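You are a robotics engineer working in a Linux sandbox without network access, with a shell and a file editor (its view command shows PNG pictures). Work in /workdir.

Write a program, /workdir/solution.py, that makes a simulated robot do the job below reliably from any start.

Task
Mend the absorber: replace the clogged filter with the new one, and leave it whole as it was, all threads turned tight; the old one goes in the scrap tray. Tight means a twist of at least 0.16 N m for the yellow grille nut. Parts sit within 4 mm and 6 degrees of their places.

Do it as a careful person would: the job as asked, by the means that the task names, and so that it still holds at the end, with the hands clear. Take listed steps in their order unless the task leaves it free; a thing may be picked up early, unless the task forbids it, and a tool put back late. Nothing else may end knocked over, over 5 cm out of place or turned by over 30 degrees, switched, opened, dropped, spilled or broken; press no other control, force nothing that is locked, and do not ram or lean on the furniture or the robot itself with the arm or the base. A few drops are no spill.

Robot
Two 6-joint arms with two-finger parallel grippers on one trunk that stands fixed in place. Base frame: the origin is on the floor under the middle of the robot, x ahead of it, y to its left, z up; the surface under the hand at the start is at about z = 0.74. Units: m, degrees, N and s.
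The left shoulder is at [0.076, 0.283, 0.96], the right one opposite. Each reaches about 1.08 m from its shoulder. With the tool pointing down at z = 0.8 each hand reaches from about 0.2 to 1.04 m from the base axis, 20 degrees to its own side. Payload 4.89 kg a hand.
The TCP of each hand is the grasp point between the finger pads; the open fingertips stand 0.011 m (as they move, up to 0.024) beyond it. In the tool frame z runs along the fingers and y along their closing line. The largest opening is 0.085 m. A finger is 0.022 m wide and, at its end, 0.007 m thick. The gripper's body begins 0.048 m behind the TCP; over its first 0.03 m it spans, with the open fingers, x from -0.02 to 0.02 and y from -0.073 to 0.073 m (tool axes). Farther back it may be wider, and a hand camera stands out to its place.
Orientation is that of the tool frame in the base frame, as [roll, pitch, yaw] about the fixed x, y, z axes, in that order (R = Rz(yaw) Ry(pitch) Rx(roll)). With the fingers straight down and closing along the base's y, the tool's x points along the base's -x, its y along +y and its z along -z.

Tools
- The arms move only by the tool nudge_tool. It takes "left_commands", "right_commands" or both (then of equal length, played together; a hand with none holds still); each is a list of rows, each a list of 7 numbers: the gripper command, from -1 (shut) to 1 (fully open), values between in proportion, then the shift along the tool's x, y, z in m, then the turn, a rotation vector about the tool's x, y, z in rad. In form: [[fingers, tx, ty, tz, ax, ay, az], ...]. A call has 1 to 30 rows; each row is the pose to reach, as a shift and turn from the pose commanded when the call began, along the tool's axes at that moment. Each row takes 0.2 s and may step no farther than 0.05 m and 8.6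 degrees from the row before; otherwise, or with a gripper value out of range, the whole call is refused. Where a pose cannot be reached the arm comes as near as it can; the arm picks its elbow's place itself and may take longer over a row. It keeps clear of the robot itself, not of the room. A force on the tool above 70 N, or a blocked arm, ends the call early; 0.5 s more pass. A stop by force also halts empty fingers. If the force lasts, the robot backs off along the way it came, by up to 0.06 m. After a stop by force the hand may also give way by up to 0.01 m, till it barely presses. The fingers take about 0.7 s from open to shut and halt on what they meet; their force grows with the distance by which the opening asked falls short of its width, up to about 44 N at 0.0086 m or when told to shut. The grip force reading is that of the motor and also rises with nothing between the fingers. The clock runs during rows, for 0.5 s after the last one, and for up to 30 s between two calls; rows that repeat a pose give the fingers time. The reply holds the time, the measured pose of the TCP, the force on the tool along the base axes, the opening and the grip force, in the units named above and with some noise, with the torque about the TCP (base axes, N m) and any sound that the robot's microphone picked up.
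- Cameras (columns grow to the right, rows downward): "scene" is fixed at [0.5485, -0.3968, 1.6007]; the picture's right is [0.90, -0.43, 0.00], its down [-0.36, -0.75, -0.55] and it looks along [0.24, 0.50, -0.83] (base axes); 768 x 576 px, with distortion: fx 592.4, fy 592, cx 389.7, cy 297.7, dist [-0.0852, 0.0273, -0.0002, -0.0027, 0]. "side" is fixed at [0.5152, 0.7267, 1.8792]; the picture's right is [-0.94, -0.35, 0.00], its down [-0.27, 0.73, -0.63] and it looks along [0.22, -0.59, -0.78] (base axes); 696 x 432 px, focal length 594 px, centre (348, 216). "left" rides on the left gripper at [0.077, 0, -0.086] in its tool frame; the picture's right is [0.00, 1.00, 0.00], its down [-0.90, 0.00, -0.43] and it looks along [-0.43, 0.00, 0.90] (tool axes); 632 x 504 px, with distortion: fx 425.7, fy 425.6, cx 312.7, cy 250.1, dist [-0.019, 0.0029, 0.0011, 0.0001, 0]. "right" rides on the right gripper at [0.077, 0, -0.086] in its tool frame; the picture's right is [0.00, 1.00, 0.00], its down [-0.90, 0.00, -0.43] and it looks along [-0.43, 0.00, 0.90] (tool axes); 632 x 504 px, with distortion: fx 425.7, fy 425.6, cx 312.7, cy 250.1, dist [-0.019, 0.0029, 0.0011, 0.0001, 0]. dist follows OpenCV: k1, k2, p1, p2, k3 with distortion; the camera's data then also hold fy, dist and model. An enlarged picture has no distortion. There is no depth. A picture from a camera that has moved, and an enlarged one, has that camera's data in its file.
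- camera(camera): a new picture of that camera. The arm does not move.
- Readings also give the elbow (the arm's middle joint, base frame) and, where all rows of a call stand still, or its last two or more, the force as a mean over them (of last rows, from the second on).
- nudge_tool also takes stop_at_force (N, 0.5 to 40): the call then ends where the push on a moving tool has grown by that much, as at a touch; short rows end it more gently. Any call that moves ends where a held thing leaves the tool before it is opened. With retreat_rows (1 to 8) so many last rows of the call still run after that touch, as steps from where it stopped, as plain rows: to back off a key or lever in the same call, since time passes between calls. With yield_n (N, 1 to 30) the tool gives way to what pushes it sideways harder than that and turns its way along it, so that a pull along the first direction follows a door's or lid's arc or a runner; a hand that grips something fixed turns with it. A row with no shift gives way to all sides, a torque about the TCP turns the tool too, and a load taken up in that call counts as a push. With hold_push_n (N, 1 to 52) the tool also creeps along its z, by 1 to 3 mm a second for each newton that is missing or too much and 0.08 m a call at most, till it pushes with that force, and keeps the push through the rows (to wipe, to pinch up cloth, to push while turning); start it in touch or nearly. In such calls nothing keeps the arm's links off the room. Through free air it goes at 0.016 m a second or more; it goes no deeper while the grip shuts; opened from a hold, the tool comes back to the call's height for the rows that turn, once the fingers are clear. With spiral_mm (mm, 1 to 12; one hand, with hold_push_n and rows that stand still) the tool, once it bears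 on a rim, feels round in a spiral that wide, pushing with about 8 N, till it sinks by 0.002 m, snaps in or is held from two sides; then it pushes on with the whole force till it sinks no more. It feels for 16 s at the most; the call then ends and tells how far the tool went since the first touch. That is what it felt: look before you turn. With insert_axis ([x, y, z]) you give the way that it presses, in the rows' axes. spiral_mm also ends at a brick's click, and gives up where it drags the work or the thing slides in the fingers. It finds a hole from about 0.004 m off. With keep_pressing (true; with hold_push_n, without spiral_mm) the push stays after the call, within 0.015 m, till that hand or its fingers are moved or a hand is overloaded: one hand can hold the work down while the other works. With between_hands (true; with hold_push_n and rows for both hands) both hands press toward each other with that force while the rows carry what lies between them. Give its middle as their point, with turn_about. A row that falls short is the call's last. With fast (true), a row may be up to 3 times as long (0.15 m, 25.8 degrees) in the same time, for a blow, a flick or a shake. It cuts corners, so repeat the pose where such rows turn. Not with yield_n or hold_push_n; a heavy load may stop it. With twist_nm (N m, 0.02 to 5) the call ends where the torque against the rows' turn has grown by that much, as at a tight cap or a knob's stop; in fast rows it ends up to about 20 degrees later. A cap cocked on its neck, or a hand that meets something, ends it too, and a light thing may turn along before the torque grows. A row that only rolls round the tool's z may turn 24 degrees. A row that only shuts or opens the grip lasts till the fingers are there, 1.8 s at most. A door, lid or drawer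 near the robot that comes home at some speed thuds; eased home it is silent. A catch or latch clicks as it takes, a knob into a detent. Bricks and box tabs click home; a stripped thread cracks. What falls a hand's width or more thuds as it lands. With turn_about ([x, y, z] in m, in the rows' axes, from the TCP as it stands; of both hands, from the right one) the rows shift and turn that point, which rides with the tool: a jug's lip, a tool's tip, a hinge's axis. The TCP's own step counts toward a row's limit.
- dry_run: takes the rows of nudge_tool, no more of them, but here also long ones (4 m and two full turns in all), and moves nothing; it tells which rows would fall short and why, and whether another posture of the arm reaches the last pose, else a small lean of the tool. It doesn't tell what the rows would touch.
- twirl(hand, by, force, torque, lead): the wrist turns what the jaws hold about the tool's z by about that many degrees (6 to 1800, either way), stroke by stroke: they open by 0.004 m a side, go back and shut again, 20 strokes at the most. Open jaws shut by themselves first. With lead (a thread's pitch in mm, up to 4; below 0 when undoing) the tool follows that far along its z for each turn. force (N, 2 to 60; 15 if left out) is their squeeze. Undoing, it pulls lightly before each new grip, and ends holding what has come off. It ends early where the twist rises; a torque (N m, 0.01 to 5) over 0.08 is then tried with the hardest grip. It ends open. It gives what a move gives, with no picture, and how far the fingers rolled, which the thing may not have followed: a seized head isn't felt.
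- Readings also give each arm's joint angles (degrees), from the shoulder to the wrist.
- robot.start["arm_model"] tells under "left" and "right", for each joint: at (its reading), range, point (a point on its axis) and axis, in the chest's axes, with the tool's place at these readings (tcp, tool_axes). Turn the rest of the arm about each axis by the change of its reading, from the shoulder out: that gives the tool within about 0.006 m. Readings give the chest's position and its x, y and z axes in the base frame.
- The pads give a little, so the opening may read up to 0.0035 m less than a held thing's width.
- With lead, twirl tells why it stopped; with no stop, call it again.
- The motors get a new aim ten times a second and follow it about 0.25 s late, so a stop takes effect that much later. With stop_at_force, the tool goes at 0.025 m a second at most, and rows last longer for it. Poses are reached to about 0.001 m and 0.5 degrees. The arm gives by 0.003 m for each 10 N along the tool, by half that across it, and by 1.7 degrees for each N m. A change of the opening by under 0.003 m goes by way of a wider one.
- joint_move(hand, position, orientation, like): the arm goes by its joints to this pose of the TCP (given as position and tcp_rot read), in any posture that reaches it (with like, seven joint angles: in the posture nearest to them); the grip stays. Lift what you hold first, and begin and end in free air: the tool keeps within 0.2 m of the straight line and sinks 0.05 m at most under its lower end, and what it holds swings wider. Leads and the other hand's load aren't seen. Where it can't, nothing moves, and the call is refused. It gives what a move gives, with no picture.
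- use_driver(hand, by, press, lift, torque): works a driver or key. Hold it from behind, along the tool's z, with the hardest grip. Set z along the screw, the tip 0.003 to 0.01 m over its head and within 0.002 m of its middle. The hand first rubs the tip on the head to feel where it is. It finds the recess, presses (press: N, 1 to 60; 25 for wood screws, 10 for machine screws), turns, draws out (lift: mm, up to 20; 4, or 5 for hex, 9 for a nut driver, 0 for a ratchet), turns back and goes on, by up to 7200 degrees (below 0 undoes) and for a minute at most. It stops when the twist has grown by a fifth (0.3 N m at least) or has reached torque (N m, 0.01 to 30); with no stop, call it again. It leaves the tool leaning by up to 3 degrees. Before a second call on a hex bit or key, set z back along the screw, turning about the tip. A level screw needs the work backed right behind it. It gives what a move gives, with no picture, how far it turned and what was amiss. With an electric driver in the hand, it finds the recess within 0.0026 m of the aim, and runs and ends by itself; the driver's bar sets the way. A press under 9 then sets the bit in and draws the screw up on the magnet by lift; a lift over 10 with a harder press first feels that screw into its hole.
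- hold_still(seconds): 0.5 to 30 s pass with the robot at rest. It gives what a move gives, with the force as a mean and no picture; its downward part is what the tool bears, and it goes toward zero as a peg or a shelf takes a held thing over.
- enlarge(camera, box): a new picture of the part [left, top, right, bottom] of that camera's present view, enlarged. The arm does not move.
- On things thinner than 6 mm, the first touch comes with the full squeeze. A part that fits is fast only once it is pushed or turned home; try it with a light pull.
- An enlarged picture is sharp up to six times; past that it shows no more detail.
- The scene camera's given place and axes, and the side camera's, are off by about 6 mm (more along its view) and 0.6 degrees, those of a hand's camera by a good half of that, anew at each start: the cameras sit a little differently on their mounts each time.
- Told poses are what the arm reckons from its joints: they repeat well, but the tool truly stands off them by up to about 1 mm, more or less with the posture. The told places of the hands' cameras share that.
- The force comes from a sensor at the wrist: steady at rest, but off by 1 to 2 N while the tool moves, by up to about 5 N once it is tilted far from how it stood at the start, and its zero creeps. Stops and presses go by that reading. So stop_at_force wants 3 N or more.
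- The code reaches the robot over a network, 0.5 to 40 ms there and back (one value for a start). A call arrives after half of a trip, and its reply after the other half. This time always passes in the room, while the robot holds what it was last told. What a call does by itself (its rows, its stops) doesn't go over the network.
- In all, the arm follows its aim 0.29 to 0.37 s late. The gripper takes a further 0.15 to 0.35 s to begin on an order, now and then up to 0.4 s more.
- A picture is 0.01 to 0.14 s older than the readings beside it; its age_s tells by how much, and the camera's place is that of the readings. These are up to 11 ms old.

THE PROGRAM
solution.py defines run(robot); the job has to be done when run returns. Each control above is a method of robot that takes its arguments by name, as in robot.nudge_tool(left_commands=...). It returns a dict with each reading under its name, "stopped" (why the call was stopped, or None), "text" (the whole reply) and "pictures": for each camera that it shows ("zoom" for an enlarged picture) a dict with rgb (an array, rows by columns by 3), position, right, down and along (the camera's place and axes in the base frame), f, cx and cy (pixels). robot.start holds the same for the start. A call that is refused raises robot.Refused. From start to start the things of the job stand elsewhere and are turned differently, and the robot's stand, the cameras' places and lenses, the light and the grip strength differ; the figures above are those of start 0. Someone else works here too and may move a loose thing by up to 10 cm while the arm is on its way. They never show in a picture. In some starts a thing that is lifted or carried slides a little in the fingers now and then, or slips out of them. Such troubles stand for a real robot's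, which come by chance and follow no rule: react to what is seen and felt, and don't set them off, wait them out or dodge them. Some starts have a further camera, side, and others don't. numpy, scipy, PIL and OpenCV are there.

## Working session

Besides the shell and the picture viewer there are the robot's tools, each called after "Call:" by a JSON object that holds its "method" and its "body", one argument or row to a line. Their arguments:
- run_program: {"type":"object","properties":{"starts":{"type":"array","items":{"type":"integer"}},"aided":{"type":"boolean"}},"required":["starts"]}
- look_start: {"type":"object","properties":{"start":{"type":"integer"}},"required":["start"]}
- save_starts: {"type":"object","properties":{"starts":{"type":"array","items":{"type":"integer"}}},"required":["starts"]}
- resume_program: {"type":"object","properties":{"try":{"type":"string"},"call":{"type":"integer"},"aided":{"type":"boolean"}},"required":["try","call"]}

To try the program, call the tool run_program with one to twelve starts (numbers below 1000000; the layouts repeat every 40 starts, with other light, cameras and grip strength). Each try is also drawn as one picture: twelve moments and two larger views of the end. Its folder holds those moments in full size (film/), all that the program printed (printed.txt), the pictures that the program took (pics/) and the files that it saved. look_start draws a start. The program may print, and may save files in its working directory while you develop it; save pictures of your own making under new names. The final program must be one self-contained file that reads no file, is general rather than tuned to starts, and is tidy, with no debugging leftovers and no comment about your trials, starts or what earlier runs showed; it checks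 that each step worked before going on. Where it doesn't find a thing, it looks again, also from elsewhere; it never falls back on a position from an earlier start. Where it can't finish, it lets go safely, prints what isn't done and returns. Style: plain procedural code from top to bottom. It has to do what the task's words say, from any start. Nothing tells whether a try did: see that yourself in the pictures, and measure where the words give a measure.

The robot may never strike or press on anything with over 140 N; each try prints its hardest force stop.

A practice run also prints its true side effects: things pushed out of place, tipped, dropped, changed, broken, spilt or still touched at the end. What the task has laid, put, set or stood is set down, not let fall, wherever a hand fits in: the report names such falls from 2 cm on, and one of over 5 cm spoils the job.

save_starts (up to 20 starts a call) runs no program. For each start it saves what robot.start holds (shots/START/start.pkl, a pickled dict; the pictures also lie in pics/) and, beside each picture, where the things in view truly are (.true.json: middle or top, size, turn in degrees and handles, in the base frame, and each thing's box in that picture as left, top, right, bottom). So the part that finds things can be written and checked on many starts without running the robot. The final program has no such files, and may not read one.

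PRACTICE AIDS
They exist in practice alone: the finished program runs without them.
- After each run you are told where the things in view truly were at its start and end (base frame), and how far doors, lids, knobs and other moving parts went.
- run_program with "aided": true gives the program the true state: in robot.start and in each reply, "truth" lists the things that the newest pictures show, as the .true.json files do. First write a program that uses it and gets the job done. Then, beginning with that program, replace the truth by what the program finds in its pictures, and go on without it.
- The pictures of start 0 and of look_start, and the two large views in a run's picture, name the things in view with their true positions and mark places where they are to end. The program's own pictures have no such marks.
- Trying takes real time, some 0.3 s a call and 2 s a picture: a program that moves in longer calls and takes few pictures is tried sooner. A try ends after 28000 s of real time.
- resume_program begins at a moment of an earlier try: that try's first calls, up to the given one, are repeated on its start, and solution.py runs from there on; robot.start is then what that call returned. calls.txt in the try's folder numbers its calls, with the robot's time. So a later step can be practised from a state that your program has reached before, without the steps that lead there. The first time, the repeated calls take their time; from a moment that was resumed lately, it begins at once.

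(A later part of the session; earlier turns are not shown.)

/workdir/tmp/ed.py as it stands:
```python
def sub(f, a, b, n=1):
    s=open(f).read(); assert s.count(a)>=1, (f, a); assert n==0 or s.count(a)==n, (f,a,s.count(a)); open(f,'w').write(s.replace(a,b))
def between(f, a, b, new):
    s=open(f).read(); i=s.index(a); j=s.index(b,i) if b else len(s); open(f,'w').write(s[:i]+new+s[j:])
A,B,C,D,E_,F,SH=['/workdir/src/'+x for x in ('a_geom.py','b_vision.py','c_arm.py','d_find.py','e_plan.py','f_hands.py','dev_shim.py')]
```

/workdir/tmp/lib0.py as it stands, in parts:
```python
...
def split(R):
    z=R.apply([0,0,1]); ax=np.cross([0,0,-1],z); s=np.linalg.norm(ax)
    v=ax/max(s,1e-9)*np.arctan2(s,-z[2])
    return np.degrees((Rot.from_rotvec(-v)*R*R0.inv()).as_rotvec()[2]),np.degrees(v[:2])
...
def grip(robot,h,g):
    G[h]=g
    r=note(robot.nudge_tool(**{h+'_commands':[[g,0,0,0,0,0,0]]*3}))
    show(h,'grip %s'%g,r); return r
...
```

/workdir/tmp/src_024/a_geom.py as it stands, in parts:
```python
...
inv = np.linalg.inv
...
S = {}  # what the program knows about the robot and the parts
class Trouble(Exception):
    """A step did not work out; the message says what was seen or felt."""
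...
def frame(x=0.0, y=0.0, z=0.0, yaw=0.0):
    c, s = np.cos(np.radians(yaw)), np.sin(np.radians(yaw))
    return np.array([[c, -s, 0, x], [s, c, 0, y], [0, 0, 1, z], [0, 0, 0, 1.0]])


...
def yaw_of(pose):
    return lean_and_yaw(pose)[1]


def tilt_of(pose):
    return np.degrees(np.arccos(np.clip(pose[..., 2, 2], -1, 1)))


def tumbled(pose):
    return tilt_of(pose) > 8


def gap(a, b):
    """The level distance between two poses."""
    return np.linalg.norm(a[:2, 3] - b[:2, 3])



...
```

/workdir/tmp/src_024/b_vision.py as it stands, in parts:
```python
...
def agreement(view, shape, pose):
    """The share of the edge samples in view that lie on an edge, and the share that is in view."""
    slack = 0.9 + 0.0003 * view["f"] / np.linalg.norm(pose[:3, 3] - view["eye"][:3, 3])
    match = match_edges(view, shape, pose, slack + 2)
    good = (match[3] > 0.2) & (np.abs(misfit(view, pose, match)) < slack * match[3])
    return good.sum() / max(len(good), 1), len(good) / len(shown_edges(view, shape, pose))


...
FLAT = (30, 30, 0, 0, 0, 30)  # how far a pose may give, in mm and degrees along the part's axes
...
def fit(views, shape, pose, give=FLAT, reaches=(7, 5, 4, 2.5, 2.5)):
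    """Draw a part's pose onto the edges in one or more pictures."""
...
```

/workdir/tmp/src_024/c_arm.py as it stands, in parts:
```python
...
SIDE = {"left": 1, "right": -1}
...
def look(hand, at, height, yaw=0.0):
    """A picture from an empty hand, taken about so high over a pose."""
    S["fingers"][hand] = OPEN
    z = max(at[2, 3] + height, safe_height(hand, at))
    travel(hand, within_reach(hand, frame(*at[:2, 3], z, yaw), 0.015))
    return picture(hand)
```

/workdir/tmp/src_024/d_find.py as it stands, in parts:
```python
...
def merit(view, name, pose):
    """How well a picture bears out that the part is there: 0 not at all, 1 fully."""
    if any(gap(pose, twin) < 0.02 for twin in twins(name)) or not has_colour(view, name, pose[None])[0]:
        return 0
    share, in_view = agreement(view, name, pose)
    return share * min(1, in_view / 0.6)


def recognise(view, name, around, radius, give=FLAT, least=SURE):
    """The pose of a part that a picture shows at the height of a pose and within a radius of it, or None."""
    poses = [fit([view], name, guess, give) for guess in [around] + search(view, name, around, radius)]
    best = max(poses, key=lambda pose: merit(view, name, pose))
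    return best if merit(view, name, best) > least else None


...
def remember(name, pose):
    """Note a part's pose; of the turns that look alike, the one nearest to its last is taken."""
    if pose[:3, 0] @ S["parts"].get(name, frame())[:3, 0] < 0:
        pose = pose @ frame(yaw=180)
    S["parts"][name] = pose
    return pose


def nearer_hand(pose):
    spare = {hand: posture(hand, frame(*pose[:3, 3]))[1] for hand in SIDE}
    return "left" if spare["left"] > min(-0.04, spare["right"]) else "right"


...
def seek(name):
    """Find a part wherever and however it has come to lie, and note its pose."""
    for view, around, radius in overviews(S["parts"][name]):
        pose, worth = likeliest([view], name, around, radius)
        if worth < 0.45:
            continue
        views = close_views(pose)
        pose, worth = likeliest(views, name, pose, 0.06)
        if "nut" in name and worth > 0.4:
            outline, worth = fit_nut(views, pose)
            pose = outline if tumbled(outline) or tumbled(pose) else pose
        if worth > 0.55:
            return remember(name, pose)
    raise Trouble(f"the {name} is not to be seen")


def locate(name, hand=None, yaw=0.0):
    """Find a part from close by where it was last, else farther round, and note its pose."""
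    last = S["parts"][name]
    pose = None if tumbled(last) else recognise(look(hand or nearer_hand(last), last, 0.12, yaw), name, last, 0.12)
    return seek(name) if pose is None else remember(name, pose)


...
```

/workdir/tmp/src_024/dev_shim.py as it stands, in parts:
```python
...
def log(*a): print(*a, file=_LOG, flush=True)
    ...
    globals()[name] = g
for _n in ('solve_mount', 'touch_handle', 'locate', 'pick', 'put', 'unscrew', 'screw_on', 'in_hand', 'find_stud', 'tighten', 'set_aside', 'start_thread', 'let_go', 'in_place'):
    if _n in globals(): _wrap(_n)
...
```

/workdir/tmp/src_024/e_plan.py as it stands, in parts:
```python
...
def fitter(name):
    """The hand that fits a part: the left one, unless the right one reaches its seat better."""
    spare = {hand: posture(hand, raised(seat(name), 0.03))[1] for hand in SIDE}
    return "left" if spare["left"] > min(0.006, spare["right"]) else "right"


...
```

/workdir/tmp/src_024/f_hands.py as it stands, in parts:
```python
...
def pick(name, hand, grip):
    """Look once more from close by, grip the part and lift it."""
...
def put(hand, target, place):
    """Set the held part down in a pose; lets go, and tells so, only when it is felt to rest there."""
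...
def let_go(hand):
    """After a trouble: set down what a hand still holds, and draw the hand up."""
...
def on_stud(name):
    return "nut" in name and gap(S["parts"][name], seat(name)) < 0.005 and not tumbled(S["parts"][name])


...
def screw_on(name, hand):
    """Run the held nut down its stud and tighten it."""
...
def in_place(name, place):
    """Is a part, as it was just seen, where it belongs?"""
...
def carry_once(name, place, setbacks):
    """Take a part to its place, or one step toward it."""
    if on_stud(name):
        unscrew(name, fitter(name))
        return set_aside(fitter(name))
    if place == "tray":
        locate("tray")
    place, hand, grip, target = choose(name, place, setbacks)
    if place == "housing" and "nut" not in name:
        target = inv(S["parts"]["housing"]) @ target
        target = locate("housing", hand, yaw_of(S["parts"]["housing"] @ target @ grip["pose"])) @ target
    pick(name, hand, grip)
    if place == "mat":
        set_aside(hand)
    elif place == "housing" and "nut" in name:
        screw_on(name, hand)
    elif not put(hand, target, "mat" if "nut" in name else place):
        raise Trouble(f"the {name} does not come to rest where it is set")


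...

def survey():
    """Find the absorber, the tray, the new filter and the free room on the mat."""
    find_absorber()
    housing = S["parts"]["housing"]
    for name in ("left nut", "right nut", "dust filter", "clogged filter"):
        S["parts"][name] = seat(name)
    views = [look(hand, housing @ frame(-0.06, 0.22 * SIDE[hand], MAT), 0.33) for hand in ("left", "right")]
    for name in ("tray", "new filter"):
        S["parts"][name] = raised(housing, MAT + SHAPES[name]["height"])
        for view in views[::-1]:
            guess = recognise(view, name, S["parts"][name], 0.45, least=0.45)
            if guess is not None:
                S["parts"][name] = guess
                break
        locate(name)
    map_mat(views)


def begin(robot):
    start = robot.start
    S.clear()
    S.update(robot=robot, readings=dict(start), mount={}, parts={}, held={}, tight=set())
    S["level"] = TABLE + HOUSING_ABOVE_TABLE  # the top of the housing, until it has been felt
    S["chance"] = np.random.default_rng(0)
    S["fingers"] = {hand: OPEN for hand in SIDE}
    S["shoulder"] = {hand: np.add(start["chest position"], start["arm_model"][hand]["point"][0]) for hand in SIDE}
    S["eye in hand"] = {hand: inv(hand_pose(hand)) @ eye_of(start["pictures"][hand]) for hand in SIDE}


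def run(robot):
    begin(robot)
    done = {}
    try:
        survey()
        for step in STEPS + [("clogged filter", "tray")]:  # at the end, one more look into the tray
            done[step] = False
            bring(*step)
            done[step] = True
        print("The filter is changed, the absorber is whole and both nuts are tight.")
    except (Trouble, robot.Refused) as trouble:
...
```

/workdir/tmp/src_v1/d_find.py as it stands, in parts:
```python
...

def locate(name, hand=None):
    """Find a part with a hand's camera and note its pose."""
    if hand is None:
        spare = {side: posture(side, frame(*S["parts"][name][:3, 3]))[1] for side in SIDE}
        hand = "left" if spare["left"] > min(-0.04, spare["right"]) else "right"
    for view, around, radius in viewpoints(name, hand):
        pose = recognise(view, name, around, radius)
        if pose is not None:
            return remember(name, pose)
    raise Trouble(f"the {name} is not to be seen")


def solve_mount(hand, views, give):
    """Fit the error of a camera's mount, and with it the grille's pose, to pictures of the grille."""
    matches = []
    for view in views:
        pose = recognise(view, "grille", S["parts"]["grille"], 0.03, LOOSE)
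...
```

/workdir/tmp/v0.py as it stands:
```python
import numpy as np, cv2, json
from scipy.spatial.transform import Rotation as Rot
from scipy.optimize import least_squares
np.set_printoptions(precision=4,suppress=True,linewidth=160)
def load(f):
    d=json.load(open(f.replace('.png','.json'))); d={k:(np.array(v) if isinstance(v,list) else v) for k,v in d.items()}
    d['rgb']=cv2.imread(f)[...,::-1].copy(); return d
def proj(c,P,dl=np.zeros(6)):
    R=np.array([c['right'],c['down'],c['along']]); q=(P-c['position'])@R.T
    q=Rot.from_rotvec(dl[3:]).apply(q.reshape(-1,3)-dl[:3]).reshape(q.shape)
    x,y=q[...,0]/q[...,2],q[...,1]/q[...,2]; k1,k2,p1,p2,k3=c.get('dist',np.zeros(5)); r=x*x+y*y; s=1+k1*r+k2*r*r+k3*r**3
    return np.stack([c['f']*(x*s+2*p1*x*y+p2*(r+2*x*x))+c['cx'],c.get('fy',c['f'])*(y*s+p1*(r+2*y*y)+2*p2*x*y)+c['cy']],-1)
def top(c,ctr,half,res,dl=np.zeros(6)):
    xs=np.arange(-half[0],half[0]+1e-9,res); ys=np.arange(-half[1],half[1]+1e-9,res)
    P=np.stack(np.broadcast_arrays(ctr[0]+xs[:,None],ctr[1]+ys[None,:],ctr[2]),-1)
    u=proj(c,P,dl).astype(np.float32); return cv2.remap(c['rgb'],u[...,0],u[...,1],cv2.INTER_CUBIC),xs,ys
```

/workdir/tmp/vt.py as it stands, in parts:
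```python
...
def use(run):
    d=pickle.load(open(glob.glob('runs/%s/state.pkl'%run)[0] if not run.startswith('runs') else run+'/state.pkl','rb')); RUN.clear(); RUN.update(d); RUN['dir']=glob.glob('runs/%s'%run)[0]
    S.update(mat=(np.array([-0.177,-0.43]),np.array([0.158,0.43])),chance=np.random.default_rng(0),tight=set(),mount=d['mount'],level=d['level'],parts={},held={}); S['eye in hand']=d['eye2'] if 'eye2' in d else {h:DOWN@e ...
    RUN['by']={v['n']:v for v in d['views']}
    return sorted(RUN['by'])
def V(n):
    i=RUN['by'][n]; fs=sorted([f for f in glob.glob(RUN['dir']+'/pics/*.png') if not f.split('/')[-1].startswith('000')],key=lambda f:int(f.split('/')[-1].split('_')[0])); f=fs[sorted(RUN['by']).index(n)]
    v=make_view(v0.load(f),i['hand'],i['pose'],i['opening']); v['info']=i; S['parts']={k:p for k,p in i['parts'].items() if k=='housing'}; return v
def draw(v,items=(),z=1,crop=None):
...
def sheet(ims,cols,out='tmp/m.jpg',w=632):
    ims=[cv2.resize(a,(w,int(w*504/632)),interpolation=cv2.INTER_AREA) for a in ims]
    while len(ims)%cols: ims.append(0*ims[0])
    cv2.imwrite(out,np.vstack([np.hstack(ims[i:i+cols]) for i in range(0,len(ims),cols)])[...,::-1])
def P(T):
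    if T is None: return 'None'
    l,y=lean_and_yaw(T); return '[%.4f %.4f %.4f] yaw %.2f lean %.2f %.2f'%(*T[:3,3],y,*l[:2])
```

```bash
cd /workdir && for s in 134 101 131; do echo "=== $s"; grep -n -B14 -A6 -E '^! (pick|unscrew).*(did not come up|fingers shut)' runs/024_start$s/log.txt | cut -c1-200 | head -64; done
```

```text
=== 134
534-< in_place False
535-  plan grille housing ('left', '[0.0000 0.0000 0.0261] yaw 90.0 lean 0.0 0.0', 0.0128, '[0.8192 0.2193 0.8318] yaw 0.4 lean 0.0 0.0', 'tilts 0 0') 0.2s
536-> locate housing left 90.36042588830539
537-   297 t670 l n15 [0.8196 0.2193 0.9477] yaw 90.4 lean -0.1 -0.1 F[0.1, 0.3, -0.3] Tz-0.02 w0.0851 q6 95  
538-   298 picture left
539-  recognise housing r 0.12 [0.8192 0.2195 0.8278] yaw 0.5 lean 0.0 0.0 [1. 1.] T[0.82, 0.22, 0.795] yaw -90.0 tilt 0 1.9s
540-< locate [0.8192 0.2195 0.8278] yaw 0.5 lean 0.0 0.0
541-> pick grille left
542-   299 t674 l n12 [0.8544 0.4993 0.8428] yaw 90.3 lean 0.1 0.1 F[0.2, -0.1, 0.2] Tz0.01 w0.0312 q6 75  
543-   300 picture left
544-   301 t676 l n3 [0.8561 0.4998 0.8077] yaw 90.4 lean 0.1 0.1 F[0.6, -0.8, 0.7] Tz0.0 w0.0312 q6 75  
545-   302 t678 l n9 [0.8557 0.4989 0.7833] yaw 90.4 lean 0.1 0.1 F[0.2, -0.4, 0.5] Tz0.0 w0.0312 q6 75 {'stop_at_force': 5} 
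546-   303 t680 l n3 [0.8556 0.4990 0.7833] yaw 90.7 lean -0.3 -0.0 F[0.6, -0.86, 0.36] Tz-0.08 w0.0128 q6 75  
547-   304 t682 l n6 [0.8558 0.4989 0.8083] yaw 90.7 lean -0.2 -0.0 F[0.4, -1.5, -0.1] Tz-0.01 w0.0000 q6 75 {'stop_at_force': 12} STOP stopped in row 6 (left hand): the held thing left the tool
548:! pick the grille did not come up with the fingers
549-> let_go left
550-   305 t684 l n3 [0.8558 0.4988 0.8083] yaw 90.7 lean -0.2 -0.0 F[0.23, -1.47, 0.32] Tz-0.01 w0.0180 q6 75  
551-   306 t685 l n5 [0.8553 0.4991 0.8381] yaw 90.7 lean -0.2 -0.0 F[0.0, -0.7, 0.0] Tz0.0 w0.0180 q6 75  
552-> let_go right
553-seeksnap 306 grille housing
554-   307 t689 l n16 [0.8565 0.4993 1.0277] yaw 0.1 lean -0.1 0.2 F[0.8, -1.0, -0.2] Tz0.0 w0.0851 q6 -15  
--
562-< seek grille [0.8552 0.4994 0.7568] yaw 0.7 lean 0.0 0.0 tilt 0.0 centre [0.8552 0.4994 0.7548] T[0.855, 0.5, 0.762] yaw -89.0 tilt 0
563-  plan grille housing ('left', '[0.0000 0.0000 0.0261] yaw 90.0 lean 0.0 0.0', 0.0128, '[0.8192 0.2195 0.8318] yaw 0.5 lean 0.0 0.0', 'tilts 0 0') 0.1s
564-> locate housing left 90.47359413733311
565-   313 t730 l n11 [0.8191 0.2200 0.9491] yaw 90.4 lean 0.0 -0.1 F[0.2, 0.3, 0.2] Tz0.02 w0.0851 q6 95  
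566-   314 picture left
567-  recognise housing r 0.12 [0.8199 0.2194 0.8278] yaw 0.4 lean 0.0 0.0 [1. 1.] T[0.82, 0.22, 0.795] yaw -90.0 tilt 0 1.0s
568-< locate [0.8199 0.2194 0.8278] yaw 0.4 lean 0.0 0.0
569-> pick grille left
570-   315 t733 l n12 [0.8543 0.4989 0.8416] yaw 90.8 lean -0.3 0.1 F[0.3, 0.2, 0.4] Tz0.01 w0.0304 q6 75  
571-   316 picture left
572-   317 t735 l n3 [0.8555 0.4992 0.8077] yaw 90.8 lean -0.3 0.1 F[0.6, -0.5, 0.1] Tz0.03 w0.0304 q6 75  
573-   318 t737 l n9 [0.8555 0.4996 0.7838] yaw 90.8 lean 0.2 0.2 F[0.3, -0.3, 0.6] Tz0.02 w0.0304 q6 76 {'stop_at_force': 5} 
574-   319 t739 l n3 [0.8554 0.4996 0.7839] yaw 90.3 lean 0.2 0.2 F[0.36, -0.86, 0.84] Tz0.02 w0.0132 q6 75  
575-   320 t741 l n6 [0.8557 0.4997 0.8083] yaw 90.3 lean 0.2 0.2 F[0.2, -0.4, 0.0] Tz0.0 w0.0000 q6 75 {'stop_at_force': 12} 
576:! pick the grille did not come up with the fingers
577-> let_go left
578-   321 t742 l n3 [0.8556 0.4997 0.8084] yaw 90.3 lean 0.2 0.2 F[0.15, -1.02, 0.12] Tz-0.01 w0.0180 q6 75  
579-   322 t744 l n4 [0.8552 0.4994 0.8386] yaw 90.3 lean 0.2 0.2 F[0.6, 0.2, 0.0] Tz0.01 w0.0180 q6 75  
580-> let_go right
581-seeksnap 322 grille housing
582-   323 t748 l n16 [0.8541 0.4991 1.0274] yaw 0.3 lean 0.1 -0.3 F[0.2, -0.9, -0.5] Tz0.01 w0.0851 q6 -15  
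=== 101
309-   202 t540 l n12 [0.7942 0.1764 0.9184] yaw -88.4 lean -0.0 0.0 F[0.1, 0.6, 0.4] Tz-0.01 w0.0851 q6 -80  
310-   203 picture left
311-  likeliest right nut 2 [0.7924 0.1771 0.7690] yaw -48.3 lean -1.7 39.7 worth 1.00 T[0.788, 0.26, 0.76] yaw -161.0 tilt 0 T[0.787, 0.176, 0.762] yaw 158.0 tilt 40 46.1s
312-< seek right nut [0.7925 0.1770 0.7695] yaw 2.1 lean -1.5 39.7 tilt 39.7 centre [0.7874 0.1768 0.7633] T[0.788, 0.26, 0.76] yaw -161.0 tilt 0 T[0.787, 0.176, 0.762] yaw 158.0 tilt 40
313-< locate [0.7925 0.1770 0.7695] yaw 2.1 lean -1.5 39.7
314-> in_place right nut mat
315-< in_place False
316-  plan right nut mat ('left', '[-0.0032 0.0000 0.0139] yaw 0.0 lean 0.0 -10.0', 0.028, '[0.7885 0.1760 0.7690] yaw 0.1 lean 0.0 0.0', 'tilts 30 10') 2.9s
317-> pick right nut left
318-   204 t564 l n20 [0.7989 0.1774 0.8418] yaw 2.1 lean -1.3 29.9 F[-0.5, -0.3, -1.1] Tz-0.03 w0.0460 q6 8  
319-   205 t565 l n3 [0.7987 0.1764 0.8069] yaw 2.1 lean -1.2 29.8 F[-0.3, -0.5, -1.3] Tz-0.04 w0.0460 q6 8  
320-   206 t568 l n9 [0.7999 0.1777 0.7843] yaw 2.2 lean -1.0 29.1 F[-1.3, -0.5, 1.7] Tz-0.03 w0.0460 q6 8 {'stop_at_force': 5} 
321-   207 t570 l n3 [0.7991 0.1774 0.7849] yaw 2.3 lean -0.8 29.2 F[-1.65, -0.05, 3.12] Tz-0.02 w0.0272 q6 8  
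322-   208 t570 l n6 [0.7992 0.1775 0.7847] yaw 2.3 lean -0.9 29.2 F[-1.1, -0.1, -0.3] Tz0.0 w0.0272 q6 8 {'stop_at_force': 12} STOP stopped in row 1 (left hand): touch; the commanded pose now lies on
323:! pick the right nut did not come up with the fingers
324-> let_go left
325-   209 t572 l n3 [0.7996 0.1774 0.7848] yaw 2.2 lean -1.0 29.5 F[-0.73, -0.88, 0.52] Tz-0.08 w0.0452 q6 8  
326-   210 t574 l n5 [0.7994 0.1774 0.8141] yaw 2.3 lean -1.1 29.7 F[-0.4, -0.4, -1.6] Tz-0.03 w0.0452 q6 8  
327-> let_go right
328-seeksnap 210 right nut mat
329-   211 t577 l n12 [0.7917 0.1764 1.0283] yaw 0.0 lean 0.2 -0.2 F[0.3, 1.0, 0.2] Tz0.0 w0.0851 q6 8  
=== 131
388-> in_place new filter housing
389-< in_place False
390-  plan new filter housing ('left', '[-0.0060 0.0000 0.0157] yaw 0.0 lean 0.0 -15.0', 0.012, '[0.8699 0.2196 0.8089] yaw -0.4 lean 0.0 0.0', 'tilts 15 15') 1.3s
391-> locate housing left -0.38994847996958615
392-   226 t492 l n8 [0.8706 0.2194 0.9494] yaw -0.2 lean -0.0 -0.1 F[-0.9, -0.7, 0.4] Tz0.01 w0.0852 q6 4  
393-   227 picture left
394-  recognise housing r 0.12 [0.8694 0.2196 0.8279] yaw -0.4 lean 0.0 0.0 [1. 1.] T[0.87, 0.22, 0.795] yaw -90.0 tilt 0 3.1s
395-< locate [0.8694 0.2196 0.8279] yaw -0.4 lean 0.0 0.0
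396-> pick new filter left
397-   228 t495 l n10 [0.9443 0.0253 0.8453] yaw -0.9 lean -0.1 -14.8 F[0.9, 0.5, 0.6] Tz-0.01 w0.0299 q6 16  
398-   229 picture left
399-   230 t497 l n3 [0.9449 0.0188 0.8113] yaw 0.0 lean 0.3 -15.2 F[0.0, 0.6, 0.9] Tz-0.01 w0.0299 q6 17  
400-   231 t499 l n9 [0.9457 0.0191 0.7873] yaw -0.5 lean -0.0 -14.8 F[0.6, 0.5, 1.3] Tz-0.02 w0.0299 q6 16 {'stop_at_force': 5} 
401-   232 t501 l n3 [0.9455 0.0189 0.7869] yaw -0.4 lean -0.5 -15.0 F[0.8, 0.52, 1.13] Tz0.03 w0.0027 q6 17  
402:! pick the fingers shut to 0.0027 m, which is not the new filter
403-> let_go left
404-   233 t502 l n3 [0.9455 0.0189 0.7870] yaw -0.4 lean -0.5 -15.0 F[0.45, 0.34, 0.93] Tz-0.02 w0.0207 q6 17  
405-   234 t504 l n4 [0.9455 0.0187 0.8170] yaw -0.4 lean -0.5 -15.0 F[0.9, 0.5, 0.8] Tz-0.03 w0.0207 q6 17  
406-> let_go right
407-seeksnap 234 new filter housing
408-   235 t506 l n10 [0.8357 0.0705 1.0289] yaw -0.1 lean 0.2 -0.1 F[-0.7, -0.2, 0.5] Tz0.0 w0.0852 q6 15  
```

```bash
cd /workdir && sed -n '378,425p' runs/024_start131/log.txt | cut -c1-220
```

```text
   223 picture left
  recognise tray r 0.12 [0.7878 -0.0502 0.7749] yaw -0.5 lean 0.0 0.0 [0.96 1.  ] T[0.788, -0.05, 0.756] yaw -90.0 tilt None T[0.788, -0.05, 0.763] yaw -90.0 tilt 0 3.3s
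< locate [0.7878 -0.0502 0.7749] yaw -0.5 lean 0.0 0.0
< in_place True
snapshot 223 new filter housing
> locate new filter
   224 t488 l n5 [0.8704 0.0614 0.9173] yaw 0.2 lean -0.1 -0.1 F[-0.8, -0.6, 0.7] Tz0.0 w0.0852 q6 15  
   225 picture left
  recognise new filter r 0.12 [0.9549 0.0238 0.7709] yaw -0.5 lean 0.0 0.0 [0.98 1.  ] T[0.955, 0.025, 0.761] yaw -90.0 tilt 0 3.4s
< locate [0.9549 0.0238 0.7709] yaw -0.5 lean 0.0 0.0
> in_place new filter housing
< in_place False
  plan new filter housing ('left', '[-0.0060 0.0000 0.0157] yaw 0.0 lean 0.0 -15.0', 0.012, '[0.8699 0.2196 0.8089] yaw -0.4 lean 0.0 0.0', 'tilts 15 15') 1.3s
> locate housing left -0.38994847996958615
   226 t492 l n8 [0.8706 0.2194 0.9494] yaw -0.2 lean -0.0 -0.1 F[-0.9, -0.7, 0.4] Tz0.01 w0.0852 q6 4  
   227 picture left
  recognise housing r 0.12 [0.8694 0.2196 0.8279] yaw -0.4 lean 0.0 0.0 [1. 1.] T[0.87, 0.22, 0.795] yaw -90.0 tilt 0 3.1s
< locate [0.8694 0.2196 0.8279] yaw -0.4 lean 0.0 0.0
> pick new filter left
   228 t495 l n10 [0.9443 0.0253 0.8453] yaw -0.9 lean -0.1 -14.8 F[0.9, 0.5, 0.6] Tz-0.01 w0.0299 q6 16  
   229 picture left
   230 t497 l n3 [0.9449 0.0188 0.8113] yaw 0.0 lean 0.3 -15.2 F[0.0, 0.6, 0.9] Tz-0.01 w0.0299 q6 17  
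   231 t499 l n9 [0.9457 0.0191 0.7873] yaw -0.5 lean -0.0 -14.8 F[0.6, 0.5, 1.3] Tz-0.02 w0.0299 q6 16 {'stop_at_force': 5} 
   232 t501 l n3 [0.9455 0.0189 0.7869] yaw -0.4 lean -0.5 -15.0 F[0.8, 0.52, 1.13] Tz0.03 w0.0027 q6 17  
! pick the fingers shut to 0.0027 m, which is not the new filter
> let_go left
   233 t502 l n3 [0.9455 0.0189 0.7870] yaw -0.4 lean -0.5 -15.0 F[0.45, 0.34, 0.93] Tz-0.02 w0.0207 q6 17  
   234 t504 l n4 [0.9455 0.0187 0.8170] yaw -0.4 lean -0.5 -15.0 F[0.9, 0.5, 0.8] Tz-0.03 w0.0207 q6 17  
> let_go right
seeksnap 234 new filter housing
   235 t506 l n10 [0.8357 0.0705 1.0289] yaw -0.1 lean 0.2 -0.1 F[-0.7, -0.2, 0.5] Tz0.0 w0.0852 q6 15  
   236 picture left
  likeliest new filter 1 [0.9258 -0.0350 0.7709] yaw -0.5 lean 0.0 0.0 worth 0.96 T[0.927, -0.035, 0.761] yaw -90.0 tilt 0 48.1s
   237 t523 l n14 [0.4993 0.4483 1.0502] yaw 0.3 lean 0.1 0.3 F[-1.1, -0.7, 0.4] Tz0.0 w0.0852 q6 -21  
   238 t526 r n15 [0.8704 -0.0595 0.9179] yaw -19.0 lean -0.3 0.2 F[0.1, 0.1, 0.4] Tz-0.01 w0.0852 q6 34  
   239 picture right
   240 t529 r n10 [0.8702 -0.0595 0.9178] yaw 50.8 lean 0.1 0.0 F[0.1, -0.1, -0.3] Tz-0.01 w0.0852 q6 -36  
   241 picture right
  likeliest new filter 2 [0.9269 -0.0347 0.7700] yaw -0.3 lean 0.0 0.0 worth 0.87 T[0.927, -0.035, 0.761] yaw -90.0 tilt 0 50.0s
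< seek new filter [0.9269 -0.0347 0.7700] yaw -0.3 lean 0.0 0.0 tilt 0.0 centre [ 0.9269 -0.0347  0.761 ] T[0.927, -0.035, 0.761] yaw -90.0 tilt 0
  plan new filter housing ('left', '[-0.0210 0.0000 0.0157] yaw 0.0 lean 0.0 -15.0', 0.012, '[0.8694 0.2196 0.8089] yaw -0.4 lean 0.0 0.0', 'tilts 15 15') 0.9s
> locate housing left -0.38512640026242745
   242 t552 r n17 [0.4989 -0.4499 1.0481] yaw 0.0 lean 0.3 -0.3 F[-0.1, 0.0, -0.4] Tz-0.02 w0.0852 q6 -22  
   243 t556 l n13 [0.8682 0.2182 0.9493] yaw -0.6 lean -0.0 -0.1 F[-0.5, -0.1, 0.7] Tz0.01 w0.0852 q6 4  
   244 picture left
  recognise housing r 0.12 [0.8694 0.2201 0.8279] yaw -0.3 lean 0.0 0.0 [1. 1.] T[0.87, 0.22, 0.795] yaw -90.0 tilt 0 2.0s
< locate [0.8694 0.2201 0.8279] yaw -0.3 lean 0.0 0.0
> pick new filter left
```

```bash
cd /workdir && cat tmp/vt.py; cat tmp/dig.py; ls runs/024_start131; ls runs/024_start131/pics | head -5
```

```text
import sys,json,time,glob,pickle; sys.path.insert(0,'tmp')
import v0
for _f in sorted(glob.glob('src/[a-f]_*.py')): exec(open(_f).read())
np.set_printoptions(precision=4,suppress=True,linewidth=170)
RUN={}
def use(run):
    d=pickle.load(open(glob.glob('runs/%s/state.pkl'%run)[0] if not run.startswith('runs') else run+'/state.pkl','rb')); RUN.clear(); RUN.update(d); RUN['dir']=glob.glob('runs/%s'%run)[0]
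    S.update(mat=(np.array([-0.177,-0.43]),np.array([0.158,0.43])),chance=np.random.default_rng(0),tight=set(),mount=d['mount'],level=d['level'],parts={},held={}); S['eye in hand']=d['eye2'] if 'eye2' in d else {h:DOWN@e for h,e in d['eye'].items()}; S['shoulder']={'left':np.array([0.06,0.42,0.96]),'right':np.array([0.06,-0.42,0.96])}
    RUN['by']={v['n']:v for v in d['views']}
    return sorted(RUN['by'])
def V(n):
    i=RUN['by'][n]; fs=sorted([f for f in glob.glob(RUN['dir']+'/pics/*.png') if not f.split('/')[-1].startswith('000')],key=lambda f:int(f.split('/')[-1].split('_')[0])); f=fs[sorted(RUN['by']).index(n)]
    v=make_view(v0.load(f),i['hand'],i['pose'],i['opening']); v['info']=i; S['parts']={k:p for k,p in i['parts'].items() if k=='housing'}; return v
def draw(v,items=(),z=1,crop=None):
    im=v['rgb'].copy(); im[v['clear']<0.5]=(im[v['clear']<0.5]*0.8+[0,30,0]).astype(np.uint8)
    im=cv2.resize(im,None,fx=z,fy=z,interpolation=cv2.INTER_CUBIC)
    for shape,pose in items:
        if pose is None: continue
        m=match_edges(v,shape,pose,3); good=(m[3]>0.2)&(np.abs(misfit(v,pose,m))<1.3*m[3])
        if len(good)==0: continue
        for p,g in zip(project(v,carry(pose,m[0])),good): cv2.circle(im,tuple(((p+.5)*z*16-8).round().astype(int)),20,(0,255,0) if g else (255,0,255),-1,cv2.LINE_AA,4)
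    if crop:
        c=(project(v,items[0][1][:3,3])*z).astype(int); a,b=crop*z,int(crop*z*504/632); im=np.pad(im,((b,b),(a,a),(0,0)))[c[1]:c[1]+2*b,c[0]:c[0]+2*a]
    return im
def sheet(ims,cols,out='tmp/m.jpg',w=632):
    ims=[cv2.resize(a,(w,int(w*504/632)),interpolation=cv2.INTER_AREA) for a in ims]
    while len(ims)%cols: ims.append(0*ims[0])
    cv2.imwrite(out,np.vstack([np.hstack(ims[i:i+cols]) for i in range(0,len(ims),cols)])[...,::-1])
def P(T):
    if T is None: return 'None'
    l,y=lean_and_yaw(T); return '[%.4f %.4f %.4f] yaw %.2f lean %.2f %.2f'%(*T[:3,3],y,*l[:2])
import sys,re,glob
for d in sorted(sum([glob.glob('runs/'+a) for a in sys.argv[1:]],[]),key=lambda d:(d[:8],int(d.split('start')[1]))):
    L=open(d+'/log.txt').read().split('\n'); out=[]; cur=None; n=0; prev=''
    for i,l in enumerate(L):
        m=re.match(r'   (\d+) ',l)
        if m: n=int(m.group(1))
        if l.startswith('snapshot'):
            if cur: cur[1]=n-cur[1]
            w=l.split(); cur=[' '.join(w[2:]).replace(' filter','').replace('housing','H').replace('left ','L').replace('right ','R'),n,'@%d'%n]; out.append(cur)
        if not cur: 
            if l.startswith('!'): print('   ',l[:150])
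            continue
        if l.startswith('  plan'):
            m=re.search(r"\('(\w)\w+', '\[(\S+) (\S+) \S+ yaw (\S+) lean (\S+) (\S+)', (\S+),",l)
            cur.append('noplan' if not m else m.group(1)+('wall' if m.group(7)=='0.003' else '')+('/%d'%round((float(m.group(5))**2+float(m.group(6))**2)**.5) if abs(float(m.group(5)))+abs(float(m.group(6)))>1 else ''))
        if l.startswith('  true in hand'): nom=[float(x) for x in re.search(r'nominal \[(.*?)\]',l).group(1).split()]
        if l.startswith('  nominal'): nom=[float(x) for x in re.search(r'nominal \[(.*?)\]',l).group(1).split()]
        if l.startswith('< in_hand'):
            p=[float(x) for x in re.search(r'\[(.*?)\]',l).group(1).split()]
            cur.append('(%.1f,%.1f,%.1f|%s)'%(*[1e3*(a-b) for a,b in zip(p,nom)],L[i+1].split('[')[1].split()[0]))
        if l.startswith('  recognise'):
            m=re.search(r'lean \S+ \S+ \[(\S+)',l)
            if not m: cur.append('NONE')
            elif float(m.group(1))<0.8: cur.append('low%s:%s'%(l.split()[1],m.group(1)))
        if l.startswith('< tighten True'): cur.append('T'+re.search(r'Tz(\S+)',L[i-1]).group(1))
        if l.startswith('< tighten False'): cur.append('Tx')
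        if l.startswith('!') and l.split(' ',2)[2]!=prev: cur.append('!!%d '%n+l[2:90]); prev=l.split(' ',2)[2]
        if l.startswith('< in_place False'): cur.append('!!notinplace')
        if 'STOP' in l and 'touch' not in l and 'twist' not in l: cur.append('stop%d:'%n+l.split('STOP')[1][20:70])
        if 'Traceback' in l: cur.append('CRASH')
    if cur: cur[1]=n-cur[1]
    print(d[5:],' ; '.join('%s %s n%d %s'%(c[0],c[2],c[1],' '.join(c[3:])) for c in out))
calls.txt
film
film.png
log.txt
pics
printed.txt
solution.py
state.pkl
000_left.json
000_left.png
000_right.json
000_right.png
000_scene.json
```

```bash
cd /workdir && cat > tmp/p1.py <<'EOF'
exec(open('tmp/vt.py').read())
import re
rows=[]
for d in sorted(glob.glob('runs/02[34]_*')+glob.glob('runs/021_*')):
    try: use(d[5:])
    except Exception as e: print(d,e); continue
    L=open(d+'/log.txt').read().split('\n')
    for i,l in enumerate(L):
        m=re.match(r'> pick (.*) (left|right)$',l)
        if not m: continue
        for j in range(i+1,i+5):
            if L[j].startswith(('>','!')): break
            k=re.match(r'   (\d+) picture',L[j])
            if k:
                n=int(k.group(1)); name=m.group(1); v=V(n); S['parts']=dict(v['info']['parts']); pose=S['parts'][name]
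                p=fit([v],name,pose,FLAT,(12,7,4,2.5)); sh,iv=agreement(v,name,p)
                after=[x for x in L[j+1:j+8] if x.startswith('! pick')]
                rows.append((name,sh,iv,merit(v,name,p),gap(p,pose),tilt_of(pose),d[5:],n,after[:1]))
                break
for name in sorted({r[0] for r in rows}):
    R=sorted([r for r in rows if r[0]==name],key=lambda r:r[1])
    print(name,len(R),'min in_view %.2f'%min(r[2] for r in R))
    for r in R[:7]: print('   %.2f %.2f merit %.2f gap %.4f tilt %.0f %s %d %s'%r[1:])
EOF
timeout 560 python tmp/p1.py 2>&1 | cut -c1-170
```

```text
clogged filter 29 min in_view 0.67
   0.68 0.68 merit 0.68 gap 0.0010 tilt 0 023_start78 252 []
   0.70 0.72 merit 0.70 gap 0.0006 tilt 0 023_start72 249 []
   0.70 0.78 merit 0.70 gap 0.0005 tilt 0 023_start46 256 []
   0.76 0.68 merit 0.76 gap 0.0006 tilt 0 024_start139 250 []
   0.78 0.68 merit 0.78 gap 0.0034 tilt 0 023_start69 213 []
   0.82 0.68 merit 0.82 gap 0.0001 tilt 0 024_start101 264 []
   0.85 0.77 merit 0.85 gap 0.0009 tilt 0 023_start65 246 []
dust filter 63 min in_view 0.79
   0.89 0.79 merit 0.89 gap 0.0006 tilt 14 024_start134 194 []
   0.92 0.81 merit 0.92 gap 0.0005 tilt 45 024_start134 266 []
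   0.97 0.81 merit 0.97 gap 0.0004 tilt 0 024_start134 250 []
   0.98 0.82 merit 0.98 gap 0.0001 tilt 0 024_start101 247 []
   0.98 0.83 merit 0.98 gap 0.0001 tilt 3 021_start3 335 []
   0.99 0.81 merit 0.99 gap 0.0004 tilt 0 021_start0 184 []
   0.99 0.82 merit 0.99 gap 0.0005 tilt 0 023_start78 310 []
grille 80 min in_view 0.66
   0.18 0.82 merit 0.18 gap 0.0023 tilt 0 024_start105 419 ['! pick the grille is no longer where it was seen']
   0.84 0.82 merit 0.84 gap 0.0007 tilt 6 023_start41 345 []
   0.88 0.80 merit 0.88 gap 0.0004 tilt 6 023_start41 235 []
   0.91 0.80 merit 0.91 gap 0.0002 tilt 4 021_start3 169 []
   0.91 0.82 merit 0.91 gap 0.0001 tilt 0 023_start69 181 []
   0.92 0.80 merit 0.92 gap 0.0004 tilt 0 023_start47 206 []
   0.92 0.81 merit 0.92 gap 0.0002 tilt 0 024_start122 234 []
left nut 60 min in_view 1.00
   0.88 1.00 merit 0.88 gap 0.0003 tilt 0 023_start51 526 []
   0.88 1.00 merit 0.88 gap 0.0005 tilt 0 023_start69 450 []
   0.90 1.00 merit 0.90 gap 0.0003 tilt 0 023_start46 466 []
   0.91 1.00 merit 0.91 gap 0.0005 tilt 0 023_start46 114 ['! pick the fingers shut to 0.0000 m, which is not the left nut']
   0.93 1.00 merit 0.93 gap 0.0004 tilt 0 023_start72 477 []
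   0.93 1.00 merit 0.93 gap 0.0001 tilt 0 024_start126 378 []
   0.94 1.00 merit 0.94 gap 0.0003 tilt 0 023_start43 474 []
new filter 38 min in_view 0.72
   0.43 0.72 merit 0.43 gap 0.0021 tilt 0 024_start122 288 ['! pick the new filter is no longer where it was seen']
   0.53 0.99 merit 0.53 gap 0.0007 tilt 52 021_start0 295 []
   0.64 0.74 merit 0.64 gap 0.0008 tilt 55 023_start51 298 []
   0.78 0.91 merit 0.78 gap 0.0020 tilt 0 024_start126 237 []
   0.84 0.90 merit 0.84 gap 0.0037 tilt 0 023_start46 276 []
   0.86 0.85 merit 0.86 gap 0.0029 tilt 0 023_start69 251 []
   0.87 0.95 merit 0.87 gap 0.0016 tilt 0 023_start57 246 []
right nut 60 min in_view 1.00
   0.00 1.00 merit 0.00 gap 0.0000 tilt 0 023_start78 195 ['! pick the right nut is no longer where it was seen']
   0.44 1.00 merit 0.44 gap 0.0015 tilt 0 023_start76 320 ['! pick the right nut is no longer where it was seen']
   0.49 1.00 merit 0.49 gap 0.0003 tilt 0 023_start51 408 []
   0.87 1.00 merit 0.87 gap 0.0008 tilt 0 024_start113 368 []
   0.90 1.00 merit 0.90 gap 0.0003 tilt 0 023_start46 385 []
   0.90 1.00 merit 0.90 gap 0.0002 tilt 0 023_start51 369 []
   0.90 1.00 merit 0.90 gap 0.0003 tilt 0 023_start51 461 []
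```

```bash
cd /workdir && cat > tmp/p2.py <<'EOF'
exec(open('tmp/vt.py').read())
ims=[]
for run,n,name in (('024_start131',229,'new filter'),('024_start122',288,'new filter'),('023_start51',408,'right nut'),('023_start46',114,'left nut')):
    use(run); v=V(n); S['parts']=dict(v['info']['parts']); pose=S['parts'][name]
    p=fit([v],name,pose,FLAT,(12,7,4,2.5)); print(run,agreement(v,name,p),P(pose),P(p),[(t['name'],t.get('centre')) for t in v['info']['truth'] if name.split()[0] in t['name'] or 'nut' in t['name']])
    q=recognise(v,name,pose,0.12,least=0.3); print('   rec',P(q), q is not None and agreement(v,name,q))
    ims.append(draw(v,[(name,p)]))
sheet(ims,2)
EOF
python tmp/p2.py
```

```text
024_start131 (np.float64(0.906158357771261), 0.8857142857142857) [0.9549 0.0238 0.7709] yaw -0.47 lean 0.00 0.00 [0.9513 0.0188 0.7709] yaw -0.21 lean 0.00 0.00 [('new filter', [0.941, -0.005, 0.761]), ('yellow grille nut', [0.738, 0.261, 0.76]), ('yellow grille nut', [0.738, 0.176, 0.76])]
   rec [0.9513 0.0188 0.7709] yaw -0.22 lean 0.00 0.00 (np.float64(0.9032258064516129), 0.8857142857142857)
024_start122 (np.float64(0.42857142857142855), 0.7194444444444444) [0.9193 -0.0972 0.7706] yaw 1.99 lean 0.00 0.00 [0.9187 -0.0992 0.7706] yaw 2.29 lean 0.00 0.00 [('new filter', [0.918, -0.115, 0.761]), ('yellow grille nut', [0.689, 0.11, 0.76]), ('yellow grille nut', [0.687, 0.026, 0.76])]
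   rec [0.9192 -0.1104 0.7706] yaw 2.20 lean 0.00 0.00 (np.float64(0.9480968858131488), 0.7506493506493507)
023_start51 (np.float64(0.4852941176470588), 1.0) [0.7326 0.1883 0.7687] yaw 0.00 lean 0.00 0.00 [0.7329 0.1883 0.7687] yaw 0.00 lean 0.00 0.00 [('yellow grille nut', [0.74, 0.26, 0.76]), ('yellow grille nut', [0.733, 0.188, 0.76])]
   rec [0.7302 0.1898 0.7687] yaw 0.00 lean 0.00 0.00 (np.float64(0.7058823529411765), 1.0)
023_start46 (np.float64(0.9117647058823529), 1.0) [0.7001 0.2157 0.7685] yaw 0.00 lean 0.00 0.00 [0.7004 0.2161 0.7685] yaw 0.00 lean 0.00 0.00 [('yellow grille nut', [0.7, 0.216, 0.76]), ('yellow grille nut', [0.82, 0.097, 0.839])]
   rec [0.7004 0.2161 0.7685] yaw 0.00 lean 0.00 0.00 (np.float64(0.8970588235294118), 1.0)
```

View /workdir/tmp/m.jpg

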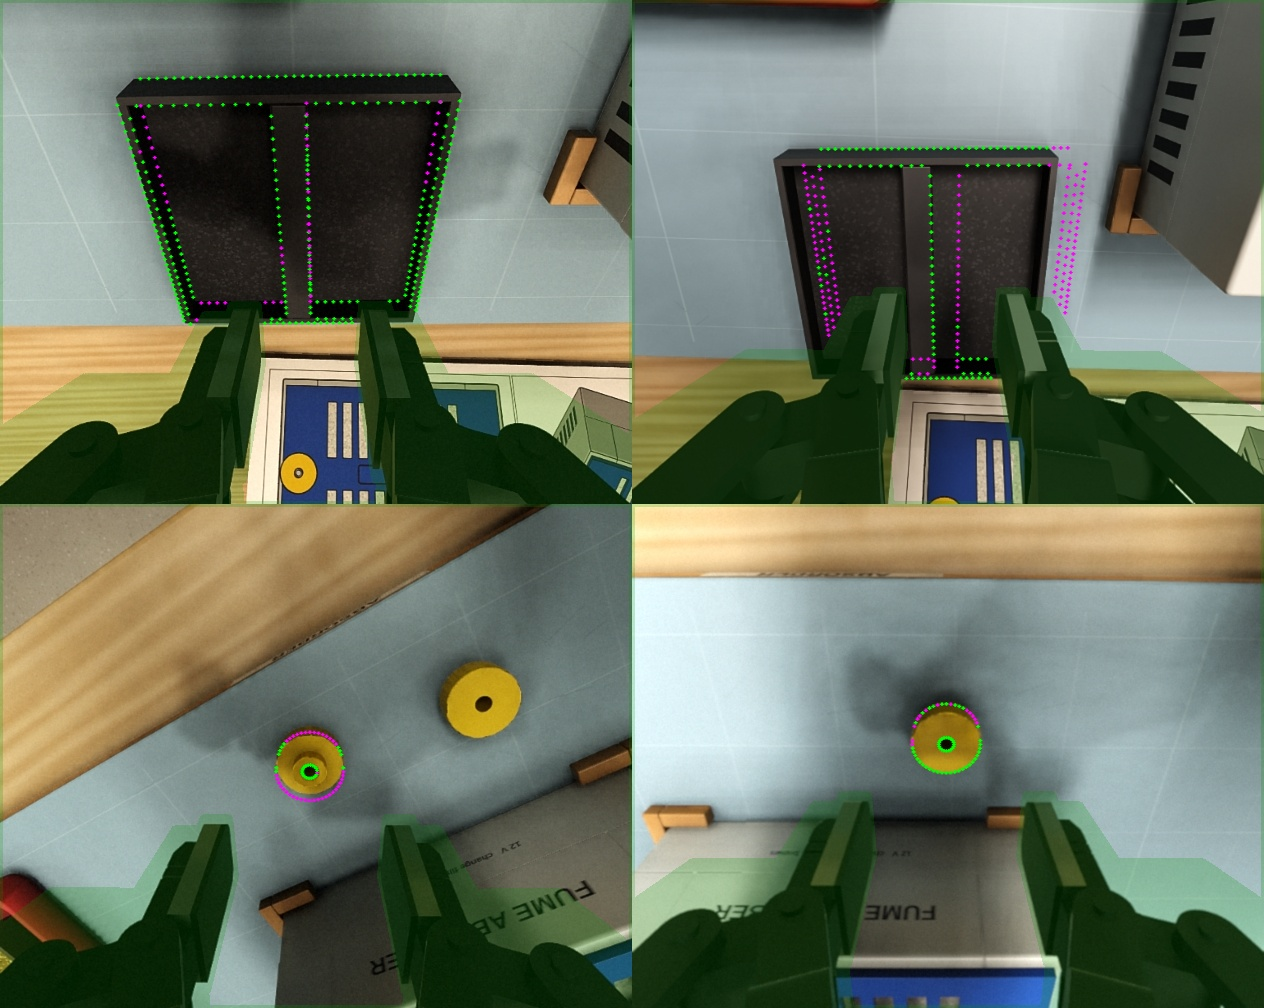

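```bash
cd /workdir && cat > tmp/e1.py <<'EOF'
exec(open('tmp/ed.py').read())
sub(D, '''        if worth > 0.55:
            return remember(name, pose)
''', '''        if worth > 0.55 and not (name == "tray" and tumbled(pose)):
            return remember(name, pose)
''')
sub(D, '''def locate(name, hand=None, yaw=0.0):
    """Find a part from close by where it was last, else farther round, and note its pose."""
    last = S["parts"][name]
    pose = None if tumbled(last) else recognise(look(hand or nearer_hand(last), last, 0.12, yaw), name, last, 0.12)
    return seek(name) if pose is None else remember(name, pose)
''', '''def locate(name, hand=None):
    """Find a part from close by where it was last, else farther round, and note its pose."""
    last = S["parts"][name]
    pose = None if tumbled(last) else recognise(look(hand or nearer_hand(last), last, 0.12), name, last, 0.12)
    return seek(name) if pose is None else remember(name, pose)


def locate_housing(hand, yaw):
    """Look into the open housing, which has a little play between its blocks, and note its pose."""
    last = S["parts"]["housing"]
    for aside, height in ((0, 0.12), (0.04, 0.16), (-0.04, 0.2)):
        pose = recognise(look(hand, frame(y=aside) @ last, height, yaw), "housing", last, 0.02)
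        if pose is not None:
            return remember("housing", pose)
    raise Trouble("the opening of the housing is not to be seen")
''')
between(F, '''    if place == "housing" and "nut" not in name:
        target = inv''', '''def survey():''', '''    housing = S["parts"]["housing"]
    covers_housing = gap(S["parts"][name], housing) < 0.1
    if place == "housing" and "nut" not in name and not covers_housing:
        target = locate_housing(hand, yaw_of(target @ grip["pose"])) @ inv(housing) @ target
    pick(name, hand, grip)
    if place == "housing" and "nut" in name:
        screw_on(name, hand)
    elif not put(hand, target, "mat" if "nut" in name else place):
        raise Trouble(f"the {name} does not come to rest where it is set")


def bring(name, place):
    """Get a part to a place, beginning anew from where it lies whenever something goes wrong."""
    troubles, in_doubt = [], False
    for _ in range(18):
        try:
            if in_doubt:
                seek(name)
            else:
                locate(name, fitter(name) if on_stud(name) else None)
                if in_place(name, place):
                    return
            carry_once(name, place, len(troubles))
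            in_doubt = False
        except (Trouble, S["robot"].Refused) as trouble:
            if troubles.count(str(trouble)) == 5:
                raise
            troubles.append(str(trouble))
            in_doubt = True
            print(f"Starting over with the {name}: {trouble}.")
            for hand in SIDE:
                let_go(hand)
    raise Trouble(f"the {name} does not stay where it is set")


''')
sub(SH, "'locate', 'pick',", "'locate', 'locate_housing', 'pick',")
EOF
python tmp/e1.py && ./build.sh && grep -n "locate(" src/*.py && sed -n '/^def carry_once/,/^def survey/p' src/f_hands.py
```

```text
1621 solution.py
src/d_find.py:104:def locate(name, hand=None):
src/f_hands.py:293:        return lies_low(name) and gap(S["parts"][name], locate("tray")) < 0.025
src/f_hands.py:326:        locate("tray")
src/f_hands.py:347:                locate(name, fitter(name) if on_stud(name) else None)
src/f_hands.py:377:        locate(name)
def carry_once(name, place, setbacks):
    """Take a part to its place, or one step toward it."""
    if on_stud(name):
        unscrew(name, fitter(name))
        return set_aside(fitter(name))
    if place == "tray":
        locate("tray")
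    place, hand, grip, target = choose(name, place, setbacks)
    housing = S["parts"]["housing"]
    covers_housing = gap(S["parts"][name], housing) < 0.1
    if place == "housing" and "nut" not in name and not covers_housing:
        target = locate_housing(hand, yaw_of(target @ grip["pose"])) @ inv(housing) @ target
    pick(name, hand, grip)
    if place == "housing" and "nut" in name:
        screw_on(name, hand)
    elif not put(hand, target, "mat" if "nut" in name else place):
        raise Trouble(f"the {name} does not come to rest where it is set")


def bring(name, place):
    """Get a part to a place, beginning anew from where it lies whenever something goes wrong."""
    troubles, in_doubt = [], False
    for _ in range(18):
        try:
            if in_doubt:
                seek(name)
            else:
                locate(name, fitter(name) if on_stud(name) else None)
                if in_place(name, place):
                    return
            carry_once(name, place, len(troubles))
            in_doubt = False
        except (Trouble, S["robot"].Refused) as trouble:
            if troubles.count(str(trouble)) == 5:
                raise
            troubles.append(str(trouble))
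            in_doubt = True
            print(f"Starting over with the {name}: {trouble}.")
            for hand in SIDE:
                let_go(hand)
    raise Trouble(f"the {name} does not stay where it is set")


def survey():
```

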